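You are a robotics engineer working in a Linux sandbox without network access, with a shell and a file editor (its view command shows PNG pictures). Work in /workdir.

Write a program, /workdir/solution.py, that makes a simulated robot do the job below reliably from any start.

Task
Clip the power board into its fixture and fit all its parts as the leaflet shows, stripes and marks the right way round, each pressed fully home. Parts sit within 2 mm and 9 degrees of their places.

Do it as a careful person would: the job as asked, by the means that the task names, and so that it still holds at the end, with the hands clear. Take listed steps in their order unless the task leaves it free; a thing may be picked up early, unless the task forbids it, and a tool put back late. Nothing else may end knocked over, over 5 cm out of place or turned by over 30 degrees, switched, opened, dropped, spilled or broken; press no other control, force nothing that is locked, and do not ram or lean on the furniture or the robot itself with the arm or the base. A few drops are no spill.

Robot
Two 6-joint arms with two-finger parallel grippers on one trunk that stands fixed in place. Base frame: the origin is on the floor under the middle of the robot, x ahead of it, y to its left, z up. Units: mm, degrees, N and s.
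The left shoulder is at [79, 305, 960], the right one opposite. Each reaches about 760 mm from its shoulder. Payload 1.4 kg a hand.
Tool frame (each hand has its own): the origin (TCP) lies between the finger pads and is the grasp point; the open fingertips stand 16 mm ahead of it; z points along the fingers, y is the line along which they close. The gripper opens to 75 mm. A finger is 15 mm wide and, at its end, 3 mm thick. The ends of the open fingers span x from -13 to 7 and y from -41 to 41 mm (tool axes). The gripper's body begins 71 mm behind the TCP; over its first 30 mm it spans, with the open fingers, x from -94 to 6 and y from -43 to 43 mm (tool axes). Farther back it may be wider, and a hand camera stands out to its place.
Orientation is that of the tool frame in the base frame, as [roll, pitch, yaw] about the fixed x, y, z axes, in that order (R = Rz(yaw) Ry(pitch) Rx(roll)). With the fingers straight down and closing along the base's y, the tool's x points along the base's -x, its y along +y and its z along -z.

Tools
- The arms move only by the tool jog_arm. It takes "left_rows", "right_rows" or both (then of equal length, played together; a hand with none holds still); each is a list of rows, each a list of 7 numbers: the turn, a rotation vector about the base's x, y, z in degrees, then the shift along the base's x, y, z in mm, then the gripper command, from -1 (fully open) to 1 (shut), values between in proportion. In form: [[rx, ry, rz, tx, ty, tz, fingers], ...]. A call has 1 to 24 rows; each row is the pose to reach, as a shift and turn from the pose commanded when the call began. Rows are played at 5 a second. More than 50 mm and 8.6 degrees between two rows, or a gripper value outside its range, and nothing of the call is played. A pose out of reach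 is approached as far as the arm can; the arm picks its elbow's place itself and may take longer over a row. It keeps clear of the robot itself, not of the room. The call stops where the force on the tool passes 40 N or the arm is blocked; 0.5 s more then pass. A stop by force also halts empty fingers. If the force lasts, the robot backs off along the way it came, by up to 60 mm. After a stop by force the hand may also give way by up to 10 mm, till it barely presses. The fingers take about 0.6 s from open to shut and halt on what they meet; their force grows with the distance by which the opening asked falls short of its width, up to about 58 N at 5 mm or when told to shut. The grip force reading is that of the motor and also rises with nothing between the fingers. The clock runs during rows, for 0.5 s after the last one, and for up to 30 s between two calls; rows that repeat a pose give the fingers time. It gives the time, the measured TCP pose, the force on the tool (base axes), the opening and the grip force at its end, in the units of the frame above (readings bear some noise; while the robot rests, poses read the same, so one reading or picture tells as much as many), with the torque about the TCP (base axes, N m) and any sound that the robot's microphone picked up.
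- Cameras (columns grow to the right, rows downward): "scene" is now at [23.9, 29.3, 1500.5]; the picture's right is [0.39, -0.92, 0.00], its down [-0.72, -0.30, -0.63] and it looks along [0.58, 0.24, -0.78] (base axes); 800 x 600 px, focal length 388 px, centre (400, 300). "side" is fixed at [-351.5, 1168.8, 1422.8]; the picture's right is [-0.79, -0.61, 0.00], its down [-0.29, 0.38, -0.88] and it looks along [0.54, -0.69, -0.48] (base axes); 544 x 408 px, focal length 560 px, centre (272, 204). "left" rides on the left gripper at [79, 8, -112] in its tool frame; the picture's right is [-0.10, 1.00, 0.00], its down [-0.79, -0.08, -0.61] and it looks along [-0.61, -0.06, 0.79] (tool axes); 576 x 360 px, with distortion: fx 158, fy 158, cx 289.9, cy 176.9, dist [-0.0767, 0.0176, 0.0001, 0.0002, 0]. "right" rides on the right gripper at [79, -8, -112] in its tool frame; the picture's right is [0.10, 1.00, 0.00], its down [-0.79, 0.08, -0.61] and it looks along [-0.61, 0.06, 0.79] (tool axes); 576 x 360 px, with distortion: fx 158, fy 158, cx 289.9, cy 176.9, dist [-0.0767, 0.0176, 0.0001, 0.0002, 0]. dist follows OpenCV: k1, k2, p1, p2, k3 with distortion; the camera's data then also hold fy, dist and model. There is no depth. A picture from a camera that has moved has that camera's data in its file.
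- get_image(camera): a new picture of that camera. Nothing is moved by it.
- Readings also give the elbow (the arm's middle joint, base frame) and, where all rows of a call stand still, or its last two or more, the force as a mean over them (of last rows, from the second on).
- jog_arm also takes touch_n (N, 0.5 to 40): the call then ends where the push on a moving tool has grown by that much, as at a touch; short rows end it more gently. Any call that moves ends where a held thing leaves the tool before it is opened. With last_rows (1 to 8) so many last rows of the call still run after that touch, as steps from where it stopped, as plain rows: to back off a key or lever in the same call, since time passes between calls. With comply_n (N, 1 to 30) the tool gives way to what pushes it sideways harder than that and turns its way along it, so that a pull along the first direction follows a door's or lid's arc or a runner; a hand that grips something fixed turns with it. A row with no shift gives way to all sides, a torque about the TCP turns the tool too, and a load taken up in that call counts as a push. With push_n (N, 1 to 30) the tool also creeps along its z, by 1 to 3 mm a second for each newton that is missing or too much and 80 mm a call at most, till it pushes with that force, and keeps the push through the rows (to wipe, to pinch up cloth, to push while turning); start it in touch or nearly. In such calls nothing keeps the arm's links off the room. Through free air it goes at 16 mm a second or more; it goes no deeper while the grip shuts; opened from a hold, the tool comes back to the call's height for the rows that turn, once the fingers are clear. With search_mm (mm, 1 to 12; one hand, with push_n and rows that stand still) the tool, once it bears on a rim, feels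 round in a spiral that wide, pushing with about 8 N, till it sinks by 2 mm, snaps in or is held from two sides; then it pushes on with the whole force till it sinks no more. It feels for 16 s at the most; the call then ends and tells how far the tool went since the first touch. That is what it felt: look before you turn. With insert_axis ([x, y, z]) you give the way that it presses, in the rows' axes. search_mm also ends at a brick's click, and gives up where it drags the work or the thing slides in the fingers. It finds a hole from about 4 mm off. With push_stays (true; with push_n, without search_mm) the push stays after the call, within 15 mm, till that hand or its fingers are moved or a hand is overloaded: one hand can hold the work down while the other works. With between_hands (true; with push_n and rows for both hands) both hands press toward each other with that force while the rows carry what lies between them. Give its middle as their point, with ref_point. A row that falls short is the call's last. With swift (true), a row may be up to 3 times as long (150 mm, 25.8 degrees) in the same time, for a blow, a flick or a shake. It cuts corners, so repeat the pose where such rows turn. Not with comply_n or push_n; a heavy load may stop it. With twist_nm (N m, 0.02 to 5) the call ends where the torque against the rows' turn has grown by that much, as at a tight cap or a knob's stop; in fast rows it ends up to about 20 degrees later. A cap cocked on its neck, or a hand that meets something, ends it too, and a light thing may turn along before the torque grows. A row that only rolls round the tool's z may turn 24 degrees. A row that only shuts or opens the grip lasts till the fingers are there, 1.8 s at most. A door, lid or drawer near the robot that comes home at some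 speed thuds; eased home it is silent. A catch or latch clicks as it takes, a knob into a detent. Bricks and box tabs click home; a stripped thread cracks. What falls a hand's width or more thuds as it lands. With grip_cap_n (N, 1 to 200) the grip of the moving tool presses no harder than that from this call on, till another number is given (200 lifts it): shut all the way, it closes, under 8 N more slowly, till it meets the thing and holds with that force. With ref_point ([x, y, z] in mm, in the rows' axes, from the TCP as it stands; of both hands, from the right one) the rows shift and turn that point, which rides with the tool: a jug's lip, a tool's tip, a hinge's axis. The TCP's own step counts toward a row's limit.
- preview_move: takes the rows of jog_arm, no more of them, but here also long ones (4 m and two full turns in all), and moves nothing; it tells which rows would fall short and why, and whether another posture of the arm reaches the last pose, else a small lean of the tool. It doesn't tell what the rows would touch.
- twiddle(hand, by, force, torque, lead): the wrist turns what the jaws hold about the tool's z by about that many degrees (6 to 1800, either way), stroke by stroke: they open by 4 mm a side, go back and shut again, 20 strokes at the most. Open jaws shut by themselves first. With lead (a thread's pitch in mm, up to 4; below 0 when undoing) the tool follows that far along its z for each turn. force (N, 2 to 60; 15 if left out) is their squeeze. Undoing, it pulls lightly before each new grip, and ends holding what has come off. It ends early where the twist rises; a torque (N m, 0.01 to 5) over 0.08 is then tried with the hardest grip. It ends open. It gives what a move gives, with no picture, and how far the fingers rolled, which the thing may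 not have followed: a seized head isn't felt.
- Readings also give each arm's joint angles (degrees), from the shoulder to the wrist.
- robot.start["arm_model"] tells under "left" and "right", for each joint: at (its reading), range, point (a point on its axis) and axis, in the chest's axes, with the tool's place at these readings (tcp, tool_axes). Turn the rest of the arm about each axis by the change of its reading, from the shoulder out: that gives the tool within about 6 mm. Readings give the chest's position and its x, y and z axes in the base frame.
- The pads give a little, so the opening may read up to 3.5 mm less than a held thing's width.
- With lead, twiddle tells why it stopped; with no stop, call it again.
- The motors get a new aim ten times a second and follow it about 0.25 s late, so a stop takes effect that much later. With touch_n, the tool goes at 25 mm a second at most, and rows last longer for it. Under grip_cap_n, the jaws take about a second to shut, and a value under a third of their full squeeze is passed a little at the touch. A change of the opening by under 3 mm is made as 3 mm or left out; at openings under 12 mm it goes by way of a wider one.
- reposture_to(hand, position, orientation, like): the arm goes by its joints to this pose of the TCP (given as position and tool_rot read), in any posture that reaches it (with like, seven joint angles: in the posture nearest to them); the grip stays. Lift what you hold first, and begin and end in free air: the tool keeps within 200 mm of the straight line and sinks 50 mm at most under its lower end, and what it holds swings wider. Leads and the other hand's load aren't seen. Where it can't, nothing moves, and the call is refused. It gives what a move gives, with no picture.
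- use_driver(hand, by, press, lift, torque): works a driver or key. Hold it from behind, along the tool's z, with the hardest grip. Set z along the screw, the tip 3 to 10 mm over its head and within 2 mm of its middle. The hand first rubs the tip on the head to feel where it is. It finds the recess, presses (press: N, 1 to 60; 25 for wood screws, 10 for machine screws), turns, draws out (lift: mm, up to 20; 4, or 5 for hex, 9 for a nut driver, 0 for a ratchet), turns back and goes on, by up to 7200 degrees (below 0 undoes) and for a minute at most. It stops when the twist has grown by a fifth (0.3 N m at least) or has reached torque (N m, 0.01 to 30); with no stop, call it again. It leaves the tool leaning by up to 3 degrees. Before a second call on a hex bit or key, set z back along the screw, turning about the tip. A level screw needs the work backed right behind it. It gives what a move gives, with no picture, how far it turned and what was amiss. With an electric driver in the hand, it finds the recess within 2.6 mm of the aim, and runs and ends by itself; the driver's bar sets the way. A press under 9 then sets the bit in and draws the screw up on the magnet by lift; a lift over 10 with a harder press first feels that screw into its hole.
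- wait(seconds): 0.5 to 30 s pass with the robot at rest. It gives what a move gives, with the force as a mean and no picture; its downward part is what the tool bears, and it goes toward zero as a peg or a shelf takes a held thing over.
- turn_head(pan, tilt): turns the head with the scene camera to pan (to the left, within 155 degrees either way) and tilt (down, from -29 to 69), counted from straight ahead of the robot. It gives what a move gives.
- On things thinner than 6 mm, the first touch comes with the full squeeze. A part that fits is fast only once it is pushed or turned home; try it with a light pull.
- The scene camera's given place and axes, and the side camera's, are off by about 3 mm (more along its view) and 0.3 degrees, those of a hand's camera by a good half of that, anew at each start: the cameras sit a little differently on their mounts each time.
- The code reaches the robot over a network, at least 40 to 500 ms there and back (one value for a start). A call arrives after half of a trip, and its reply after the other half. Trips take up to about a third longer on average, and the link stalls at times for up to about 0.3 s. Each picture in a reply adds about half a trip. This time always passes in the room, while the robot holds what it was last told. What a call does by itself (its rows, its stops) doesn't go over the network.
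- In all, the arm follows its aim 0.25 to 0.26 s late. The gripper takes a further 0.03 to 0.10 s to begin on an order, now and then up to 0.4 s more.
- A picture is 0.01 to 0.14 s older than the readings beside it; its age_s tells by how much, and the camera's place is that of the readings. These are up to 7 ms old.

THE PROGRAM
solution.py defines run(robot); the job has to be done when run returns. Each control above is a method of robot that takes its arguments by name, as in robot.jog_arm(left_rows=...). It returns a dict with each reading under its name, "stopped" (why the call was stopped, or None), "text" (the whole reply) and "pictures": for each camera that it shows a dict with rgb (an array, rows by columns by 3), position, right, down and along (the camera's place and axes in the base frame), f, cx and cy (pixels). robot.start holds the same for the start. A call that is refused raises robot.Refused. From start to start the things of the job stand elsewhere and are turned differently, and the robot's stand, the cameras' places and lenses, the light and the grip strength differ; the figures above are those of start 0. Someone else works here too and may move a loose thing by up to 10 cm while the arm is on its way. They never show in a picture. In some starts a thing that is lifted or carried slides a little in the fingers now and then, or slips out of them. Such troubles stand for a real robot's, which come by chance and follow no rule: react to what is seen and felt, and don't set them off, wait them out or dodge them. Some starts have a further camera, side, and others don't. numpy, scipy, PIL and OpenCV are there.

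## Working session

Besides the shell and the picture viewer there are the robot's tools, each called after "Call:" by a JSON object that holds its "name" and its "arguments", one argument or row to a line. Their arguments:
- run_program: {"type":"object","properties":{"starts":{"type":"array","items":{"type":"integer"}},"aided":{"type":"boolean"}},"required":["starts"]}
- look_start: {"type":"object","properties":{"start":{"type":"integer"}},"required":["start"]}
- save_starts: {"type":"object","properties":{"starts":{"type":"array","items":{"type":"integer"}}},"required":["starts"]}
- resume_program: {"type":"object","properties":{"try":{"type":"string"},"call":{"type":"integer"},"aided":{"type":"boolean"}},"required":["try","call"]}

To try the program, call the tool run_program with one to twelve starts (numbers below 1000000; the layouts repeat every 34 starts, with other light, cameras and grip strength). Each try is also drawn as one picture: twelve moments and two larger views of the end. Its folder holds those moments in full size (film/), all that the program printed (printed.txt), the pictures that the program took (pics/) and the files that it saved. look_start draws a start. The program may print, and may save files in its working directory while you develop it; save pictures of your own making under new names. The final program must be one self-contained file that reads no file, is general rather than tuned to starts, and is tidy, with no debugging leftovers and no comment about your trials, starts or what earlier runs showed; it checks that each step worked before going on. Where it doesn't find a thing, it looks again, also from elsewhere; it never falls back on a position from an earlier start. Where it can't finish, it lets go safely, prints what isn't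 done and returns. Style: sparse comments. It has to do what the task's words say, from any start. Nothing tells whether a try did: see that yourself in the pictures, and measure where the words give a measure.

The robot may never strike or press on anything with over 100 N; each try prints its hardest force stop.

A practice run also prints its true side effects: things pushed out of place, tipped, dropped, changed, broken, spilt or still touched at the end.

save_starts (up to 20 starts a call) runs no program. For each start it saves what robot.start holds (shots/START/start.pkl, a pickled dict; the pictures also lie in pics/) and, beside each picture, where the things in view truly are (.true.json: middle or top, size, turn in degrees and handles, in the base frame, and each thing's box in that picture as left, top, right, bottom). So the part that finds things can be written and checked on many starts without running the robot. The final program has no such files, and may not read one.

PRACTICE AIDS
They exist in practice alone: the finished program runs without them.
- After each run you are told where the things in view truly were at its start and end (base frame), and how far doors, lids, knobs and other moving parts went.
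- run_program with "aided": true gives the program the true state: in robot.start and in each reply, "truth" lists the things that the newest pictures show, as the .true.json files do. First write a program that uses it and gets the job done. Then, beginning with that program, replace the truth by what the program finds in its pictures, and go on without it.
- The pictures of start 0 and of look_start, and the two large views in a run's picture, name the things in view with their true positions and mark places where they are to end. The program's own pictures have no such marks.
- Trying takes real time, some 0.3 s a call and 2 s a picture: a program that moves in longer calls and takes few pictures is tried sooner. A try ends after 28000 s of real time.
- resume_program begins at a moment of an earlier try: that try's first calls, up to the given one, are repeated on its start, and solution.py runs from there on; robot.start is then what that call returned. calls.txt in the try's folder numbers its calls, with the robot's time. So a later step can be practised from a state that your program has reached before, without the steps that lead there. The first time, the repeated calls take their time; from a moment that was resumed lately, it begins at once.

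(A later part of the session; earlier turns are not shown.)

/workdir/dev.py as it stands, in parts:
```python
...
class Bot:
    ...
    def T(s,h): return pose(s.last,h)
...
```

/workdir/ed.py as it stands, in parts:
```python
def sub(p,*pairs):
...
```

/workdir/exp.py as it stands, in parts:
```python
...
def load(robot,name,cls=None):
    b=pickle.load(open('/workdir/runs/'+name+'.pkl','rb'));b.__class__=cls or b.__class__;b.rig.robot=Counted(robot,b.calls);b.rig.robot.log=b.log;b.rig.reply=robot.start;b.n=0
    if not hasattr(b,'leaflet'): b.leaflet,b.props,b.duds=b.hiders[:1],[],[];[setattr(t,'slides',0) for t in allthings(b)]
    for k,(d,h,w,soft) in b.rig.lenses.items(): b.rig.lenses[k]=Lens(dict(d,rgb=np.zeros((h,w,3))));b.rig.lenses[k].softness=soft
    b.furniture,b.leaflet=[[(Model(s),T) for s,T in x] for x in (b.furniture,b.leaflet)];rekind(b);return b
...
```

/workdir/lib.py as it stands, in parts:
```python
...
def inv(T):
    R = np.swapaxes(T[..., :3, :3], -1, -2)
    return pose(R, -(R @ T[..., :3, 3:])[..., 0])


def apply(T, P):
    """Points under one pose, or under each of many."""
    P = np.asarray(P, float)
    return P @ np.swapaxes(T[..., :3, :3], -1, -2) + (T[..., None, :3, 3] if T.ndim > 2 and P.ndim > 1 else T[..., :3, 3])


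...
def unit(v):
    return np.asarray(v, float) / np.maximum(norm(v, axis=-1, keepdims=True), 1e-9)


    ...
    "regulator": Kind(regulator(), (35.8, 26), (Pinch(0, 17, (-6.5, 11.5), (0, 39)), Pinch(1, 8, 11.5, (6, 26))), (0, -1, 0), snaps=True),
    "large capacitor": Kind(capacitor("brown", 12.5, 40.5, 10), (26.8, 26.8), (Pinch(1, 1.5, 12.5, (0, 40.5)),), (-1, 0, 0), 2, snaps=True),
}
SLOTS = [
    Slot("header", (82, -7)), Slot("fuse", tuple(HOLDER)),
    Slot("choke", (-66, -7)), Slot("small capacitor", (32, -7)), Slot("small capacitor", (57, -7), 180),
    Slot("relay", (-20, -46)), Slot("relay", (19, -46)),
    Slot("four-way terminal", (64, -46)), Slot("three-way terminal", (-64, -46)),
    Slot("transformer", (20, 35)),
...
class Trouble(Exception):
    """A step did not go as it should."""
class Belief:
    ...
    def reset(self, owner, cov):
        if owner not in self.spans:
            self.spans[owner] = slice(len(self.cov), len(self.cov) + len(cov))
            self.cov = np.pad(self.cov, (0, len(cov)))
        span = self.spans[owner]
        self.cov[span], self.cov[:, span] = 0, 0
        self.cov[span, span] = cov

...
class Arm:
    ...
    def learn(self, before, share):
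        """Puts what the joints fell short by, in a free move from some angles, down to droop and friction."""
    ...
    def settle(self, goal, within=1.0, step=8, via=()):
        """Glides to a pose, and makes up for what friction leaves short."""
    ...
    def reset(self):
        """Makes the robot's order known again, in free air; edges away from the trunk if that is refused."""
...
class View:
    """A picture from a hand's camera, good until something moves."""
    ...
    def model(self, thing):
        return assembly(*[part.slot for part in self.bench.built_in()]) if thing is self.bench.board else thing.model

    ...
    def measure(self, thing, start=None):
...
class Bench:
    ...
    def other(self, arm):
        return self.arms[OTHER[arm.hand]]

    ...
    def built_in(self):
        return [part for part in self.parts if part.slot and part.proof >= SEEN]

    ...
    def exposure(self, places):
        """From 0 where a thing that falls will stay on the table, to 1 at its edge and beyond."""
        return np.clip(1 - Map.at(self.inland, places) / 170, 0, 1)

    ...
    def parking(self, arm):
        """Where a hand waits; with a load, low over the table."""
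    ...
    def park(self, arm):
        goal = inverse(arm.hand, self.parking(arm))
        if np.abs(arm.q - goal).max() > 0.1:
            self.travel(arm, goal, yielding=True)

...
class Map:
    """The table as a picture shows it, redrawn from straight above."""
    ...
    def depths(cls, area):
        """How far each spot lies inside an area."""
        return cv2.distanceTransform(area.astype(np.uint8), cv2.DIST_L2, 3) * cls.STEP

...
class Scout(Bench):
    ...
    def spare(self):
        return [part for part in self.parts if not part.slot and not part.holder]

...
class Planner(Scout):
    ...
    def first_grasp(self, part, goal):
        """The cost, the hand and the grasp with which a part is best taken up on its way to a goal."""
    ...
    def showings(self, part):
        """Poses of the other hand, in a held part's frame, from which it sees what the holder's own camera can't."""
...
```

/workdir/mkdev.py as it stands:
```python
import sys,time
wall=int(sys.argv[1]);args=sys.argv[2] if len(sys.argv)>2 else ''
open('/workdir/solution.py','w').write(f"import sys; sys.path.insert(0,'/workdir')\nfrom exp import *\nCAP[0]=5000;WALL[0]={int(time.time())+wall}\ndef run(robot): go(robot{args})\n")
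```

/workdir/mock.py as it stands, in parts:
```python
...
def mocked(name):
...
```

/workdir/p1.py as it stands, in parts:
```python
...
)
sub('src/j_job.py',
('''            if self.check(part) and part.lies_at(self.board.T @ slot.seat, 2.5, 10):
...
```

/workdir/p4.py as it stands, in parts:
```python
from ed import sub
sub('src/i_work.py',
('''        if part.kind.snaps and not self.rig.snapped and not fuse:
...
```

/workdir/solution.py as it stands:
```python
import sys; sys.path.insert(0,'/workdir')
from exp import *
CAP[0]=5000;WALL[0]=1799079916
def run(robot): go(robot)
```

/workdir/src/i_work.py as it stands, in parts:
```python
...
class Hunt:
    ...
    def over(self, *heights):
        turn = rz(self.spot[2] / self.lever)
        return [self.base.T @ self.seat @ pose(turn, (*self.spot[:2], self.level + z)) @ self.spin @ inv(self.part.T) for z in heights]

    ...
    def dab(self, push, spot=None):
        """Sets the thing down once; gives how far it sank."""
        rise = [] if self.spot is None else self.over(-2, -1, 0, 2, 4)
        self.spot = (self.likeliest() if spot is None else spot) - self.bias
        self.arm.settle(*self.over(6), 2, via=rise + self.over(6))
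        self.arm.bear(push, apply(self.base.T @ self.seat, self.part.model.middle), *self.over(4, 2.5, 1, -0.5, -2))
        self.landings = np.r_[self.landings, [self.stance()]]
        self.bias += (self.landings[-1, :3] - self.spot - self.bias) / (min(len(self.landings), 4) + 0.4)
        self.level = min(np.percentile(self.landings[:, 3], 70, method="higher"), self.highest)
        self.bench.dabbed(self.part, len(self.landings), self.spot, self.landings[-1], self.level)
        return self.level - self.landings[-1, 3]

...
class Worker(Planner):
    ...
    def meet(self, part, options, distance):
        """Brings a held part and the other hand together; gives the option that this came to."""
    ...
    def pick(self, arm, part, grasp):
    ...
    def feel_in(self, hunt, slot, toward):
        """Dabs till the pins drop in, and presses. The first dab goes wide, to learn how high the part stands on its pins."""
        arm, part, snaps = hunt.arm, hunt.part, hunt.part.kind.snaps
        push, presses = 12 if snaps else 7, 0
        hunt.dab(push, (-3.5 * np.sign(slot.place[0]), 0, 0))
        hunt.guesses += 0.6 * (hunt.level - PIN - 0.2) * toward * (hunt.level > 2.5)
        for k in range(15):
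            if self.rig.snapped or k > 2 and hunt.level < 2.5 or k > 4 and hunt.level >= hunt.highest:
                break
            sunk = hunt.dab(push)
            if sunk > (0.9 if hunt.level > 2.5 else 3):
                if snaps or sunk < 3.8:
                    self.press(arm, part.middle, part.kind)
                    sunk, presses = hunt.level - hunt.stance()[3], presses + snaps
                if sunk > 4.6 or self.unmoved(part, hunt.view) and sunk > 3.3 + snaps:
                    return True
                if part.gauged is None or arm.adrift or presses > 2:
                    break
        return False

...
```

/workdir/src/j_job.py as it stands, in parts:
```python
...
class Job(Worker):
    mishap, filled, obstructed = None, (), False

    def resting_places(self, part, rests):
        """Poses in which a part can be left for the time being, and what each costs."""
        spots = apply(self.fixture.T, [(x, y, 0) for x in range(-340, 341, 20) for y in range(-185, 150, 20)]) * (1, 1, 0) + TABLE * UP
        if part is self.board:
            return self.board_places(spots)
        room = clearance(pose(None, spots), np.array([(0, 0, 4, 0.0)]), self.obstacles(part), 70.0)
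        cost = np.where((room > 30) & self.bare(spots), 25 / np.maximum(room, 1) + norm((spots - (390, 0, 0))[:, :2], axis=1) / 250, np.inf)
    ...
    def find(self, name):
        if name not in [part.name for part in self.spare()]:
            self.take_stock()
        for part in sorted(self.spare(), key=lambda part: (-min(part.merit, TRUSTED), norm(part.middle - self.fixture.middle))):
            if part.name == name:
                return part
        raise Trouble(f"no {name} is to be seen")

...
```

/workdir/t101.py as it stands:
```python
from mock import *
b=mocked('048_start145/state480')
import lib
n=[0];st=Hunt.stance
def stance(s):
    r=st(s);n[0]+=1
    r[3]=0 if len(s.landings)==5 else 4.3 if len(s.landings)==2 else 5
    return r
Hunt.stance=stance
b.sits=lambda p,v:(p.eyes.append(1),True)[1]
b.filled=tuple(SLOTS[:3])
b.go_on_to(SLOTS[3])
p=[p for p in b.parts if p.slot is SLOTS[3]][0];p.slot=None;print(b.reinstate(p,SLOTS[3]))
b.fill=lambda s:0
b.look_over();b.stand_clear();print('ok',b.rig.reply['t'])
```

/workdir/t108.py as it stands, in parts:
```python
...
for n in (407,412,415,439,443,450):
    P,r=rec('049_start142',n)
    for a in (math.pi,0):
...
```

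```bash
cd /workdir && head -c 600 runs/049_start150/calls.txt | tail -c 300; echo; for a in "140 2724 2732" "148 2488 2496" "150 3139 3149" "138 4345 4357" "151 3262 3273"; do set -- $a; echo == $1; python - <<E
import json,numpy as np
for l in open('runs/049_start$1/learn.txt'):
    r=json.loads(l)
    if $2<=r[0]<=$3: print(round(r[0],1),np.round(r[4],2).tolist(),np.array(r[7]).astype(int).tolist())
E
done
```

```text
 get_image
18 42.8 s jog_arm
19 43.1 s get_image
20 47.7 s jog_arm
21 52.6 s jog_arm
22 52.9 s get_image
23 53.5 s get_image
24 57.6 s jog_arm
25 57.8 s get_image
26 60.4 s jog_arm
27 60.6 s get_image
28 63.0 s jog_arm
29 63.2 s get_image
30 69.1 s jog_arm
31 69.3 s get_image
32 71.8 s jog_arm
33 72
== 140
2727.3 [0.1, -0.75, 0.0, -0.21, 0.0, -0.44] [-1, -1, -1, 1, -1, -1]
2728.1 [0.0, -0.76, 0.67, -0.3, 0.36, -0.42] [-1, -1, 1, -1, 1, -1]
2728.9 [0.0, -0.82, 0.86, -0.51, 0.33, -0.55] [-1, -1, 1, -1, 1, -1]
2729.7 [0.0, -0.76, 0.73, -0.32, 0.37, -0.38] [-1, -1, 1, -1, 1, -1]
2730.5 [0.0, -0.21, -0.37, 0.62, 0.34, -0.44] [-1, -1, 1, -1, 1, -1]
2731.3 [-0.0, 1.06, -0.28, 0.08, -0.13, 0.56] [1, -1, -1, 1, 1, -1]
== 148
2491.6 [-0.03, -0.44, -0.66, 1.05, -0.13, -2.03] [-1, -1, 1, -1, -1, -1]
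2492.5 [0.0, -0.46, -0.43, 0.85, 0.2, -1.6] [-1, -1, -1, 1, -1, -1]
2493.5 [0.06, -0.38, -0.29, 0.69, 0.06, -0.16] [1, -1, -1, 1, 1, -1]
2494.4 [0.06, -0.25, -0.33, 0.26, 0.06, 0.6] [1, -1, -1, 1, 1, -1]
2495.4 [-0.0, 0.9, 0.75, -0.89, -0.0, 0.6] [1, -1, -1, 1, 1, 1]
== 150
3141.7 [0.07, -0.64, -0.0, 0.01, 0.38, 0.5] [-1, -1, 1, 1, 1, 1]
3142.6 [-0.03, -0.66, -0.07, 0.38, 0.43, 0.56] [-1, -1, -1, 1, 1, 1]
3143.5 [-0.09, -0.6, -0.08, 0.4, 0.13, 0.2] [-1, -1, -1, 1, 1, 1]
3144.4 [-0.04, -0.6, -0.04, 0.33, 0.25, 0.24] [-1, -1, -1, 1, 1, 1]
3145.4 [-0.04, -0.58, -0.08, 0.35, 0.26, 0.24] [-1, -1, -1, 1, 1, 1]
3146.3 [-0.04, -0.59, -0.08, 0.36, 0.26, 0.24] [-1, -1, -1, 1, 1, 1]
3147.2 [0.0, -0.47, 0.0, -0.33, -0.29, -0.09] [-1, -1, -1, 1, 1, 1]
3148.2 [0.0, 0.85, 0.15, -0.02, -0.24, -0.25] [-1, -1, 1, -1, -1, -1]
== 138
4349.8 [0.09, -0.73, -0.11, 0.62, 0.0, -0.25] [1, 1, -1, 1, -1, -1]
4350.7 [0.04, -0.78, -0.09, 0.53, -0.0, -0.29] [1, -1, -1, 1, 1, -1]
4351.7 [0.02, -0.79, 0.0, 0.44, -0.0, -0.31] [1, -1, -1, 1, 1, -1]
4352.6 [0.02, -0.77, 0.0, 0.42, -0.0, -0.11] [1, -1, -1, 1, 1, -1]
4353.5 [0.01, -0.77, 0.0, 0.39, -0.0, -0.12] [1, -1, -1, 1, 1, -1]
4354.4 [-0.0, -0.34, -0.0, 1.07, -0.0, -0.07] [1, -1, 1, 1, 1, -1]
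4355.3 [-0.0, -0.48, -0.51, 0.87, -0.04, -0.07] [1, -1, -1, 1, -1, -1]
4356.2 [0.0, -0.38, -0.67, 1.0, -0.12, -0.09] [-1, -1, -1, 1, -1, -1]
== 151
3262.0 [-0.11, 0.07, -0.08, -0.32, 0.09, 0.1] [-1, 1, -1, 1, -1, 1]
3267.5 [0.08, -0.62, -0.37, 0.76, -0.0, -0.52] [1, -1, -1, 1, 1, -1]
3268.4 [0.09, -0.57, -0.35, 0.73, -0.22, -0.22] [1, -1, -1, 1, -1, -1]
3269.3 [0.04, -0.65, -0.2, 0.58, -0.3, -0.28] [1, -1, -1, 1, -1, -1]
3270.2 [0.07, -0.64, -0.2, 0.58, -0.14, -0.15] [1, -1, -1, 1, -1, -1]
3271.1 [0.06, -0.53, -0.01, 0.28, -0.14, -0.16] [1, -1, -1, 1, -1, -1]
3272.1 [-0.0, 1.21, 0.42, -0.74, -0.07, 0.41] [1, -1, -1, 1, -1, -1]
```

```bash
cd /workdir && cat > t117.py <<'E'
import glob,re,sys
for R in sorted(glob.glob(f'runs/{sys.argv[1]}_start*/')):
    on=False;o=[];yaw=''
    for l in open(R+'log.txt'):
        if ' plan ' in l or '==' in l:
            if len(o)>1: print(R[-4:-1],*o)
            on=sys.argv[2] in l;o=[l.split()[0]]
        if not on: continue
        if (m:=re.search(sys.argv[2][:9]+r'.*\|T (.*)',l)) and len(o)==1: o.append('T('+m[1].strip()+')')
        if m:=re.search(r' dab (\d+) \[(.*?)\] \[(.*?)\]',l):
            v=m[3].split();o.append(f'{v[3]}' if (float(v[0])**2+float(v[1])**2)>2 else f'{v[3]}@{float(v[0]):.1f},{float(v[1]):.1f}'.replace('0.','.'))
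        if (m:=re.search(r' press (\d+) \[(.*?)\]',l)) and m[1]!='0':
            if o[-1][0]=='P': o.pop()
            o.append(f'P{m[1]}:{float(m[2].split()[2]):.0f}')
        if 'snap' in l: o.append('SNAP')
        if 'blocked' in l: o.append('BLK')
        if 'should' in l: o.append('STUCK')
E
python t117.py 049 'large cap' | grep -E '\.' | cut -c1-190 | grep -v ') *$'
```

```text
137 2187 T(-1 -2 0 y-2 t0) 4.4 4.4@-.5,.5 4.3 4.5 4.3@-.5,-1.3 3.7@-.1,-.4 4.1@-.9,-.3 4.3@-.9,-.5 4.2@-1.0,-.1 3.6@.0,-.4 3.9 3.9 .9@.6,-.2 SNAP P17:17
137 2404 T(1 -1 -0 y10 t-1) 4.5 4.7 4.3@-.5,-.2 4.7 4.6 4.3@.2,-.3 4.4@-.0,.6 4.5 4.2@-.5,-1.0 4.5@.5,.0 4.2@-.1,-1.1 4.1@-.6,.1 4.2 4.5@1.4,.2 4.2 3.9
137 2544 T(2 -0 1 y-3 t-0) 4.7 4.6 4.1 4.5@.4,-.7 3.1 SNAP P17:17
138 3714 T(-0 1 -0 y6 t-1) 3.8 4.4 4.4@-.1,-1.1 4.7 4.5@.8,.6 4.4@.1,.3 4.4 4.@-.8,.9 4.2 4.1@.2,.9 5.5 4.1 4.6@-1.0,-.6 3.8 4.@.6,-.9 4.3@.2,.8
138 3848 T(0 3 -0 y5 t-0) 4.9 4.2@-.1,-.2 4.3@-.0,-.8 4.1@.9,.6 3.9@-1.4,-.2 4.@-.0,-.7 4.3 4. 4.3@-1.0,.5 4.2 4.1 4.5 4.4@-1.2,.3 3.9@.5,-.7 3.8 4.
138 4134 T(1 0 1 y1 t-1) 4.8 1.5@.7,.1 SNAP P17:16
140 2694 T(-1 0 -0 y-3 t-1) 3.7@1.1,.1 3.1@1.1,.1 STUCK
140 2733 T(-1 1 -0 y-3 t-2) 4.3 3.4 4.5 4.6 2.8@.2,1.0 SNAP P17:17
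140 2883 T(-1 2 -1 y1 t-0) 4. 3.9 3.9 4.2 4.@-.8,-1.0 2.3 P31:24 BLK STUCK
140 2951 T(-0 2 -2 y2 t-1) 2.2 2.1 1.9
140 3076 T(0 0 0 y3 t-0) 4.5 2.@.6,-.1 SNAP P17:18
141 3607 T(-1 1 0 y1 t-1) 5.5 3.2@-.6,.4 P23:20 SNAP P27:24
141 4142 T(-0 0 -1 y-32 t-0) 3. 4.4 2.3@-.1,-.0 P35:28 BLK STUCK
141 4197 T(-1 1 -1 y-35 t-3) 2.6 2.4 1.9@-.6,.8 1.9 1.8
141 4308 T(-0 1 -0 y-4 t-1) 5.1 4.8 STUCK
141 4421 T(1 1 -0 y-2 t-1) 4.7 SNAP -.2@.8,1.1
144 2534 T(0 -0 0 y6 t-1) 6.1 6.2@.7,-.4 5.8@-.2,.9 6.4 5.7@.6,1.2 6. 6.1 6.@-.7,.9 6.1 6.1 5.8@.3,-.8 5.8@.0,1.4 5.9 5.7 5.5 5.8@-.6,-.2
144 2719 T(0 1 -0 y4 t-2) 5.8 6.2 5.6 5.9 5.9@-.3,-.8 5.8 5.9@.3,-.6 6.@-.5,-.1 5.9@.2,.3 5.5@-.2,.1 6. 5.4 5.8 6.1 5.2 5.6
144 3078 T(0 1 -3 y2 t-1) 1.7 2.2 1.7@.1,1.2
144 3172 T(0 3 -3 y3 t-0) 1.7 2.3 2.1@-.0,1.3
144 3260 T(1 2 -3 y4 t-1) 1.6 1.7@-.0,.7 1.6
144 3583 T(1 1 -3 y3 t-0) 2.1 1.6 2.1
144 3753 T(-0 1 -2 y1 t-0) 3.4 3.3 1.5@-1.0,.9 SNAP P17:18
147 2884 T(-0 1 -2 y5 t-1) 2.3 .4@-.8,-.4 SNAP STUCK
147 2918 T(-0 1 -2 y5 t-1) 2.5 1.8@-.6,-.4 2.4 2.3 -.2@-.6,-.4 SNAP
147 3045 T(-0 0 -1 y0 t-1) 3.3 3.9 3.3 -.5@1.2,-.2 SNAP P17:17
147 3404 T(-0 -0 -2 y-1 t-1) 2.2 .7@.3,-.3 SNAP -4.@1.0,-.0
148 2308 T(0 -0 -0 y18 t-1) 4.7 4.4@.5,.2 4.7 4.7 4.6@-1.0,.0 3.6 P39:32
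148 2463 T(1 -0 -0 y5 t0) 4.2 3.3 STUCK
148 2565 T(0 0 0 y3 t1) 4.9 4.8@-.7,1.2 4.8 4.9 3.6@.5,.9 P17:19 SNAP P23:14
148 2735 T(-1 1 -3 y-2 t-0) 0.2 0.3 -.2@.4,-.4
148 2814 T(-1 -0 -2 y-0 t-2) 1.4 -1.2 STUCK
148 2955 T(-0 -2 -0 y0 t-1) 4.2 2. P17:16 SNAP P23:18
150 2826 T(0 -0 0 y1 t-0) 4.1 3.8@.6,.7 4.1 3.8 2.9@-.4,1.0 SNAP P17:17
150 3013 T(-0 2 -2 y2 t-0) 2. 1.4 1.9@-.1,-1.2
150 3112 T(-2 -1 0 y7 t-1) 5.8 5.9@-1.3,.1 STUCK
150 3307 T(-0 -1 -1 y2 t0) 4.3 4.3@-.6,.1 3.7@1.0,.1 4.1 4. 1.5@1.1,.1 SNAP P17:17
151 3149 T(1 1 -1 y7 t-1) 3.9 3.5 3.8 3.4@-.0,1.4 3.8 3.8 3.4@-.3,1.3 3.8 3.8 3.4@.1,1.3 3.7 3.7 3.4 STUCK
151 3272 T(1 1 -1 y7 t-1) 3.7 3.7 3.8 3.8 3.6@.8,.7 3.6 3.6@1.1,.4 3.6 3.5 3.8 3.6 3.1@-.3,1.1 3.2@.1,1.3 3.1 3.6 3.1@-.2,1.4
151 3566 T(1 0 -1 y135 t-1) 5.9 5.9 6.@.9,-.9 5.7@-.1,-.3 5.6 5.5@-1.0,-.8 5.6@.2,-.8 5.6@-.3,-.4 5.8 5.5@.1,-.6 3.5@.4,-.6 P35:32 5.7@1.1,-.6 5.8@-.6,-.0 5.6 5.7@-.2,.8 3.5 P35:32
```

```bash
cd /workdir && cat gv.py; rm -f v/*; python gv.py 049 144:3172 148:2735 150:3013 147:2884 140:2951
```

```text
import sys,re,cv2,numpy as np,pickle
# gv.py RUN start:t ... -> fits of the last gauge before t
rows=[]
for a in sys.argv[2:]:
    s,t=a.split(':');d=f'runs/{sys.argv[1]}_start{s}';L=[l for l in open(d+'/log.txt') if re.match(r'\d+ ',l) and int(l.split()[0])<=int(t)]
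    k=max(i for i,l in enumerate(L) if 'gauged' in l);S=[l for l in L[k-12:k] if ' see ' in l and 'board' not in l][-3:-1]
    ims=[]
    for l in S:
        print(s,re.sub(r'\s+',' ',l));im=cv2.imread(d+f'/fit{int(l.split()[2]):03d}.jpg');im=cv2.resize(im,None,fx=.85,fy=.85)
        ims.append(np.pad(im,((0,175-im.shape[0]),(0,345-im.shape[1]),(0,0))))
    rows.append(np.hstack(ims));cv2.putText(rows[-1],a,(2,170),0,.4,(0,255,255))
rows+=[0*rows[0]]*(len(rows)%2)
cv2.imwrite('v/a.png',np.vstack([np.hstack(rows[i:i+2]) for i in range(0,len(rows),2)]))
144 3172 see 597 r large cap 0.86 355 0.77 [ 0 -1 1 0 0 0] |T 1 -2 1 y1 t-0 
144 3172 see 598 l large cap 0.93 180 0.94 [0 0 0 0 0 0] |T 1 -3 1 y1 t-0 
148 2735 see 682 r large cap 0.79 99 0.96 [ 0 0 0 0 0 -1] |T 1 -1 -0 y-6 t0 
148 2735 see 683 l large cap 0.8 196 0.83 [ 0 0 -1 0 0 2] |T 1 -1 -1 y-3 t0 
150 3013 see 685 l large cap 0.87 238 0.92 [ 2 -1 1 -1 -2 -1] |T 1 -0 -1 y1 t-0 
150 3013 see 686 r large cap 0.62 21 0.93 [ 0 0 0 -1 0 0] |T 1 -0 -1 y0 t0 
147 2884 see 582 r large cap 0.79 208 0.81 [ 0 0 0 -1 0 -1] |T 1 0 -2 y3 t1 
147 2884 see 583 l large cap 0.71 134 0.82 [0 0 0 0 0 1] |T 2 0 -2 y3 t1 
140 2883 see 588 l large cap 0.95 987 0.77 [ 6 -1 -1 0 -1 0] |T 0 -3 -1 y1 t-1 
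140 2883 see 589 r large cap 0.96 447 0.92 [-1 0 0 0 0 0] |T -0 -2 -0 y1 t-1 
```

View /workdir/v/a.png

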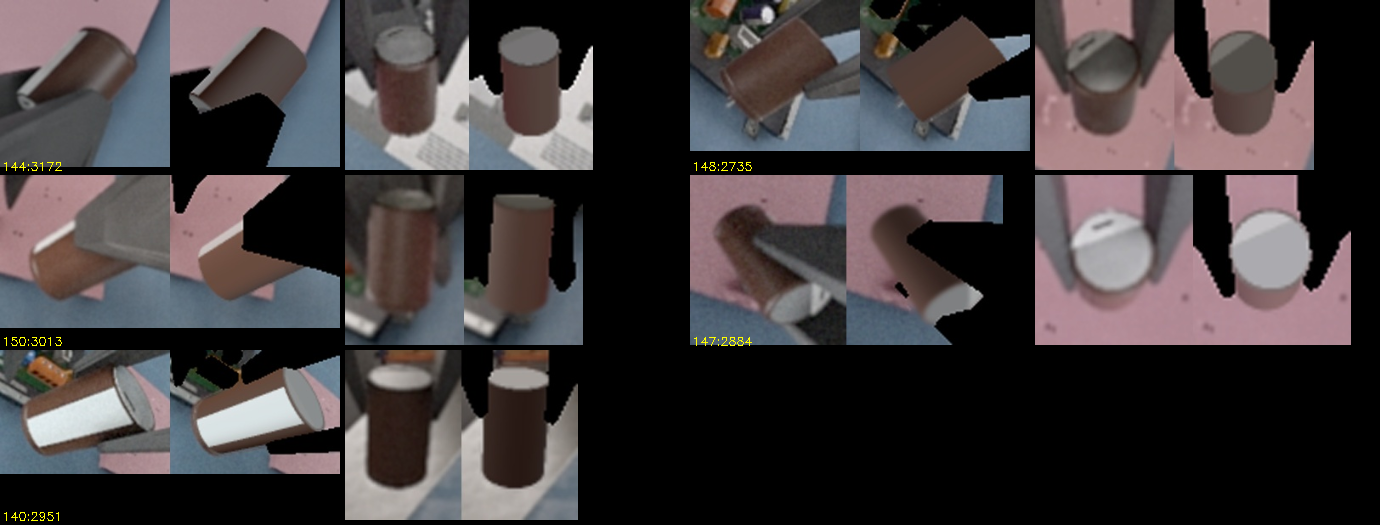

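```bash
cd /workdir && cat > e_.py <<'E'
from ed import sub
sub('src/i_work.py',
('k > 2 and hunt.level < 2.5','k > 2 and hunt.level < 1.3'),
('sunk > (0.9 if hunt.level > 2.5 else 3)','sunk > (0.9 - 0.15 * snaps if hunt.level > 1.3 else 3)'),
('''presses + snaps''','''presses + (snaps and sunk > 1.2)'''),
('presses > 2','presses > 1'),
('''        self.arm.settle(*self.over(6), 2, via=rise + self.over(6))
''','''        try:
            self.arm.settle(*self.over(6), 2, via=rise + self.over(6))
        except Trouble:
            self.arm.reset()
            self.arm.settle(*self.over(6), 2)
'''))
sub('src/j_job.py',
('''    mishap, filled, obstructed = None, (), False''','''    mishap, filled, unseen, obstructed = None, (), (), False'''),
('''        if name not in [part.name for part in self.spare()]:''','''        if name not in [part.name for part in self.spare()] and self.unseen.count(name) < 2:'''),
('''        raise Trouble(f"no {name} is''','''        self.unseen += (name,)
        raise Trouble(f"no {name} is'''))
sub('exp.py',("    for k,(d,h,w,soft)","    if getattr(b,'top',None) is not None: b.inland=Map.depths(b.top)\n    for k,(d,h,w,soft)"))
E
python e_.py; python build.py; time python t101.py 2>&1 | cut -c1-150 | tail -25; cat > t118.py <<'E'
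from mock import *
for st in ('049_start144','049_start137','049_start142'):
    f=sorted(glob.glob(f'/workdir/runs/{st}/state*.pkl'),key=lambda f:int(f.split('state')[1][:-4]))[16]
    b=mocked(f[14:-4]);b.log=lambda *a:0
    p=b.find('large capacitor');c,arm,G=b.first_grasp(p,b.board.T@SLOTS[-1].entry);b.pick(arm,p,G);t0=time.time()
    for a in b.arms.values():
        p.holder=a;T=b.parking(a);print(T[:3,3],b.exposure(T[:3,3]),end='; ')
    p.holder=arm
    for k in range(3):
        b.meet(p,b.showings(p),0);print(apply(inv(b.fixture.T),p.middle).round(),round(float(b.exposure(p.middle)),2),unit(p.model.middle-apply(inv(p.world),b.other(arm).eye)),end=' ')
    b.park(arm);print(time.time()-t0)
    v=View(b,arm);print(v.measure(b.board).match,len(b.built_in()))
E
python t118.py
```

```text
preview
  gauged [ -4.5 -11.    1.5 -71.  -47.6 -94.2] moved [0. 0. 0. 0. 0. 0.]
plan small capacitor inf 1.9993892991199274 None
preview
preview
preview
preview
preview
preview
preview
preview
  gauged [  1.2  -0.1  31.2   6.2 168.2  -0.6] moved [0. 0. 0. 0. 0. 0.]
plan small capacitor 0.13893843663630406 inf None
preview
  dab 1 [-3.5  0.   0. ] [-3.7  0.1  0.   5. ] 5.0
  dab 2 [ 0.3 -0.2 -0. ] [ 0.2 -0.1 -0.   5. ] 5.0
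  dab 3 [ 0.2  0.  -0.2] [ 0.3 -0.1 -0.2  4.3] 5.0
  dab 4 [ 0.3 -0.1 -0. ] [ 0.2 -0.2 -0.   5. ] 5.0
  dab 5 [0.4 0.  0.5] [ 0.6 -0.2  0.5  5. ] 5.0
  dab 6 [-0.3  0.1 -0.5] [-0.2 -0.  -0.5  0. ] 5.0
  press 8 [0 0 0]
  press 17 [0 0 0]
  press 0 [0 0 0]
True
ok 201.19999999999996
[400. 440. 850.] 0.0; [ 520. -300.  850.] 0.20865452; preview
[159.  -5. 129.] 0.0 [ 0.3 -0.9 -0.4] preview
preview
[159.  -5. 129.] 0.0 [ 0.  -0.8 -0.6] preview
preview
[147. -64. 129.] 0.06 [ 0.5 -0.6 -0.6] preview
2.927155017852783
0.0 8
[520. 380. 850.] 0.022528231; [ 400. -440.  850.] 0.0; preview
[-145.  -13.  129.] 0.0 [ 0.8  0.  -0.6] preview
preview
[-145.  -13.   79.] 0.0 [ 0.9 -0.2 -0.4] preview
preview
[-130.  -71.   79.] 0.11 [ 0.5 -0.1 -0.9] preview
3.9319374561309814
0.0 8
real	0m16.907s
user	0m21.217s
sys	0m0.263s
Traceback (most recent call last):
  File "/workdir/t118.py", line 5, in <module>
    p=b.find('large capacitor');c,arm,G=b.first_grasp(p,b.board.T@SLOTS[-1].entry);b.pick(arm,p,G);t0=time.time()
                                                                                   ~~~~~~^^^^^^^^^
  File "/workdir/lib.py", line 2632, in pick
    G, twist = grasp.T[0], 1 - np.abs(grasp.T[0, :3, 1]).max() if part.kind.axis is None else 0
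               ^^^^^^^
AttributeError: 'NoneType' object has no attribute 'T'
```

```bash
cd /workdir && python mkdev.py 9900 && cat solution.py && df -h /workdir | tail -1
```

```text
import sys; sys.path.insert(0,'/workdir')
from exp import *
CAP[0]=5000;WALL[0]=1799092354
def run(robot): go(robot)
/dev/vda        252G   14G   68G  17% /
```

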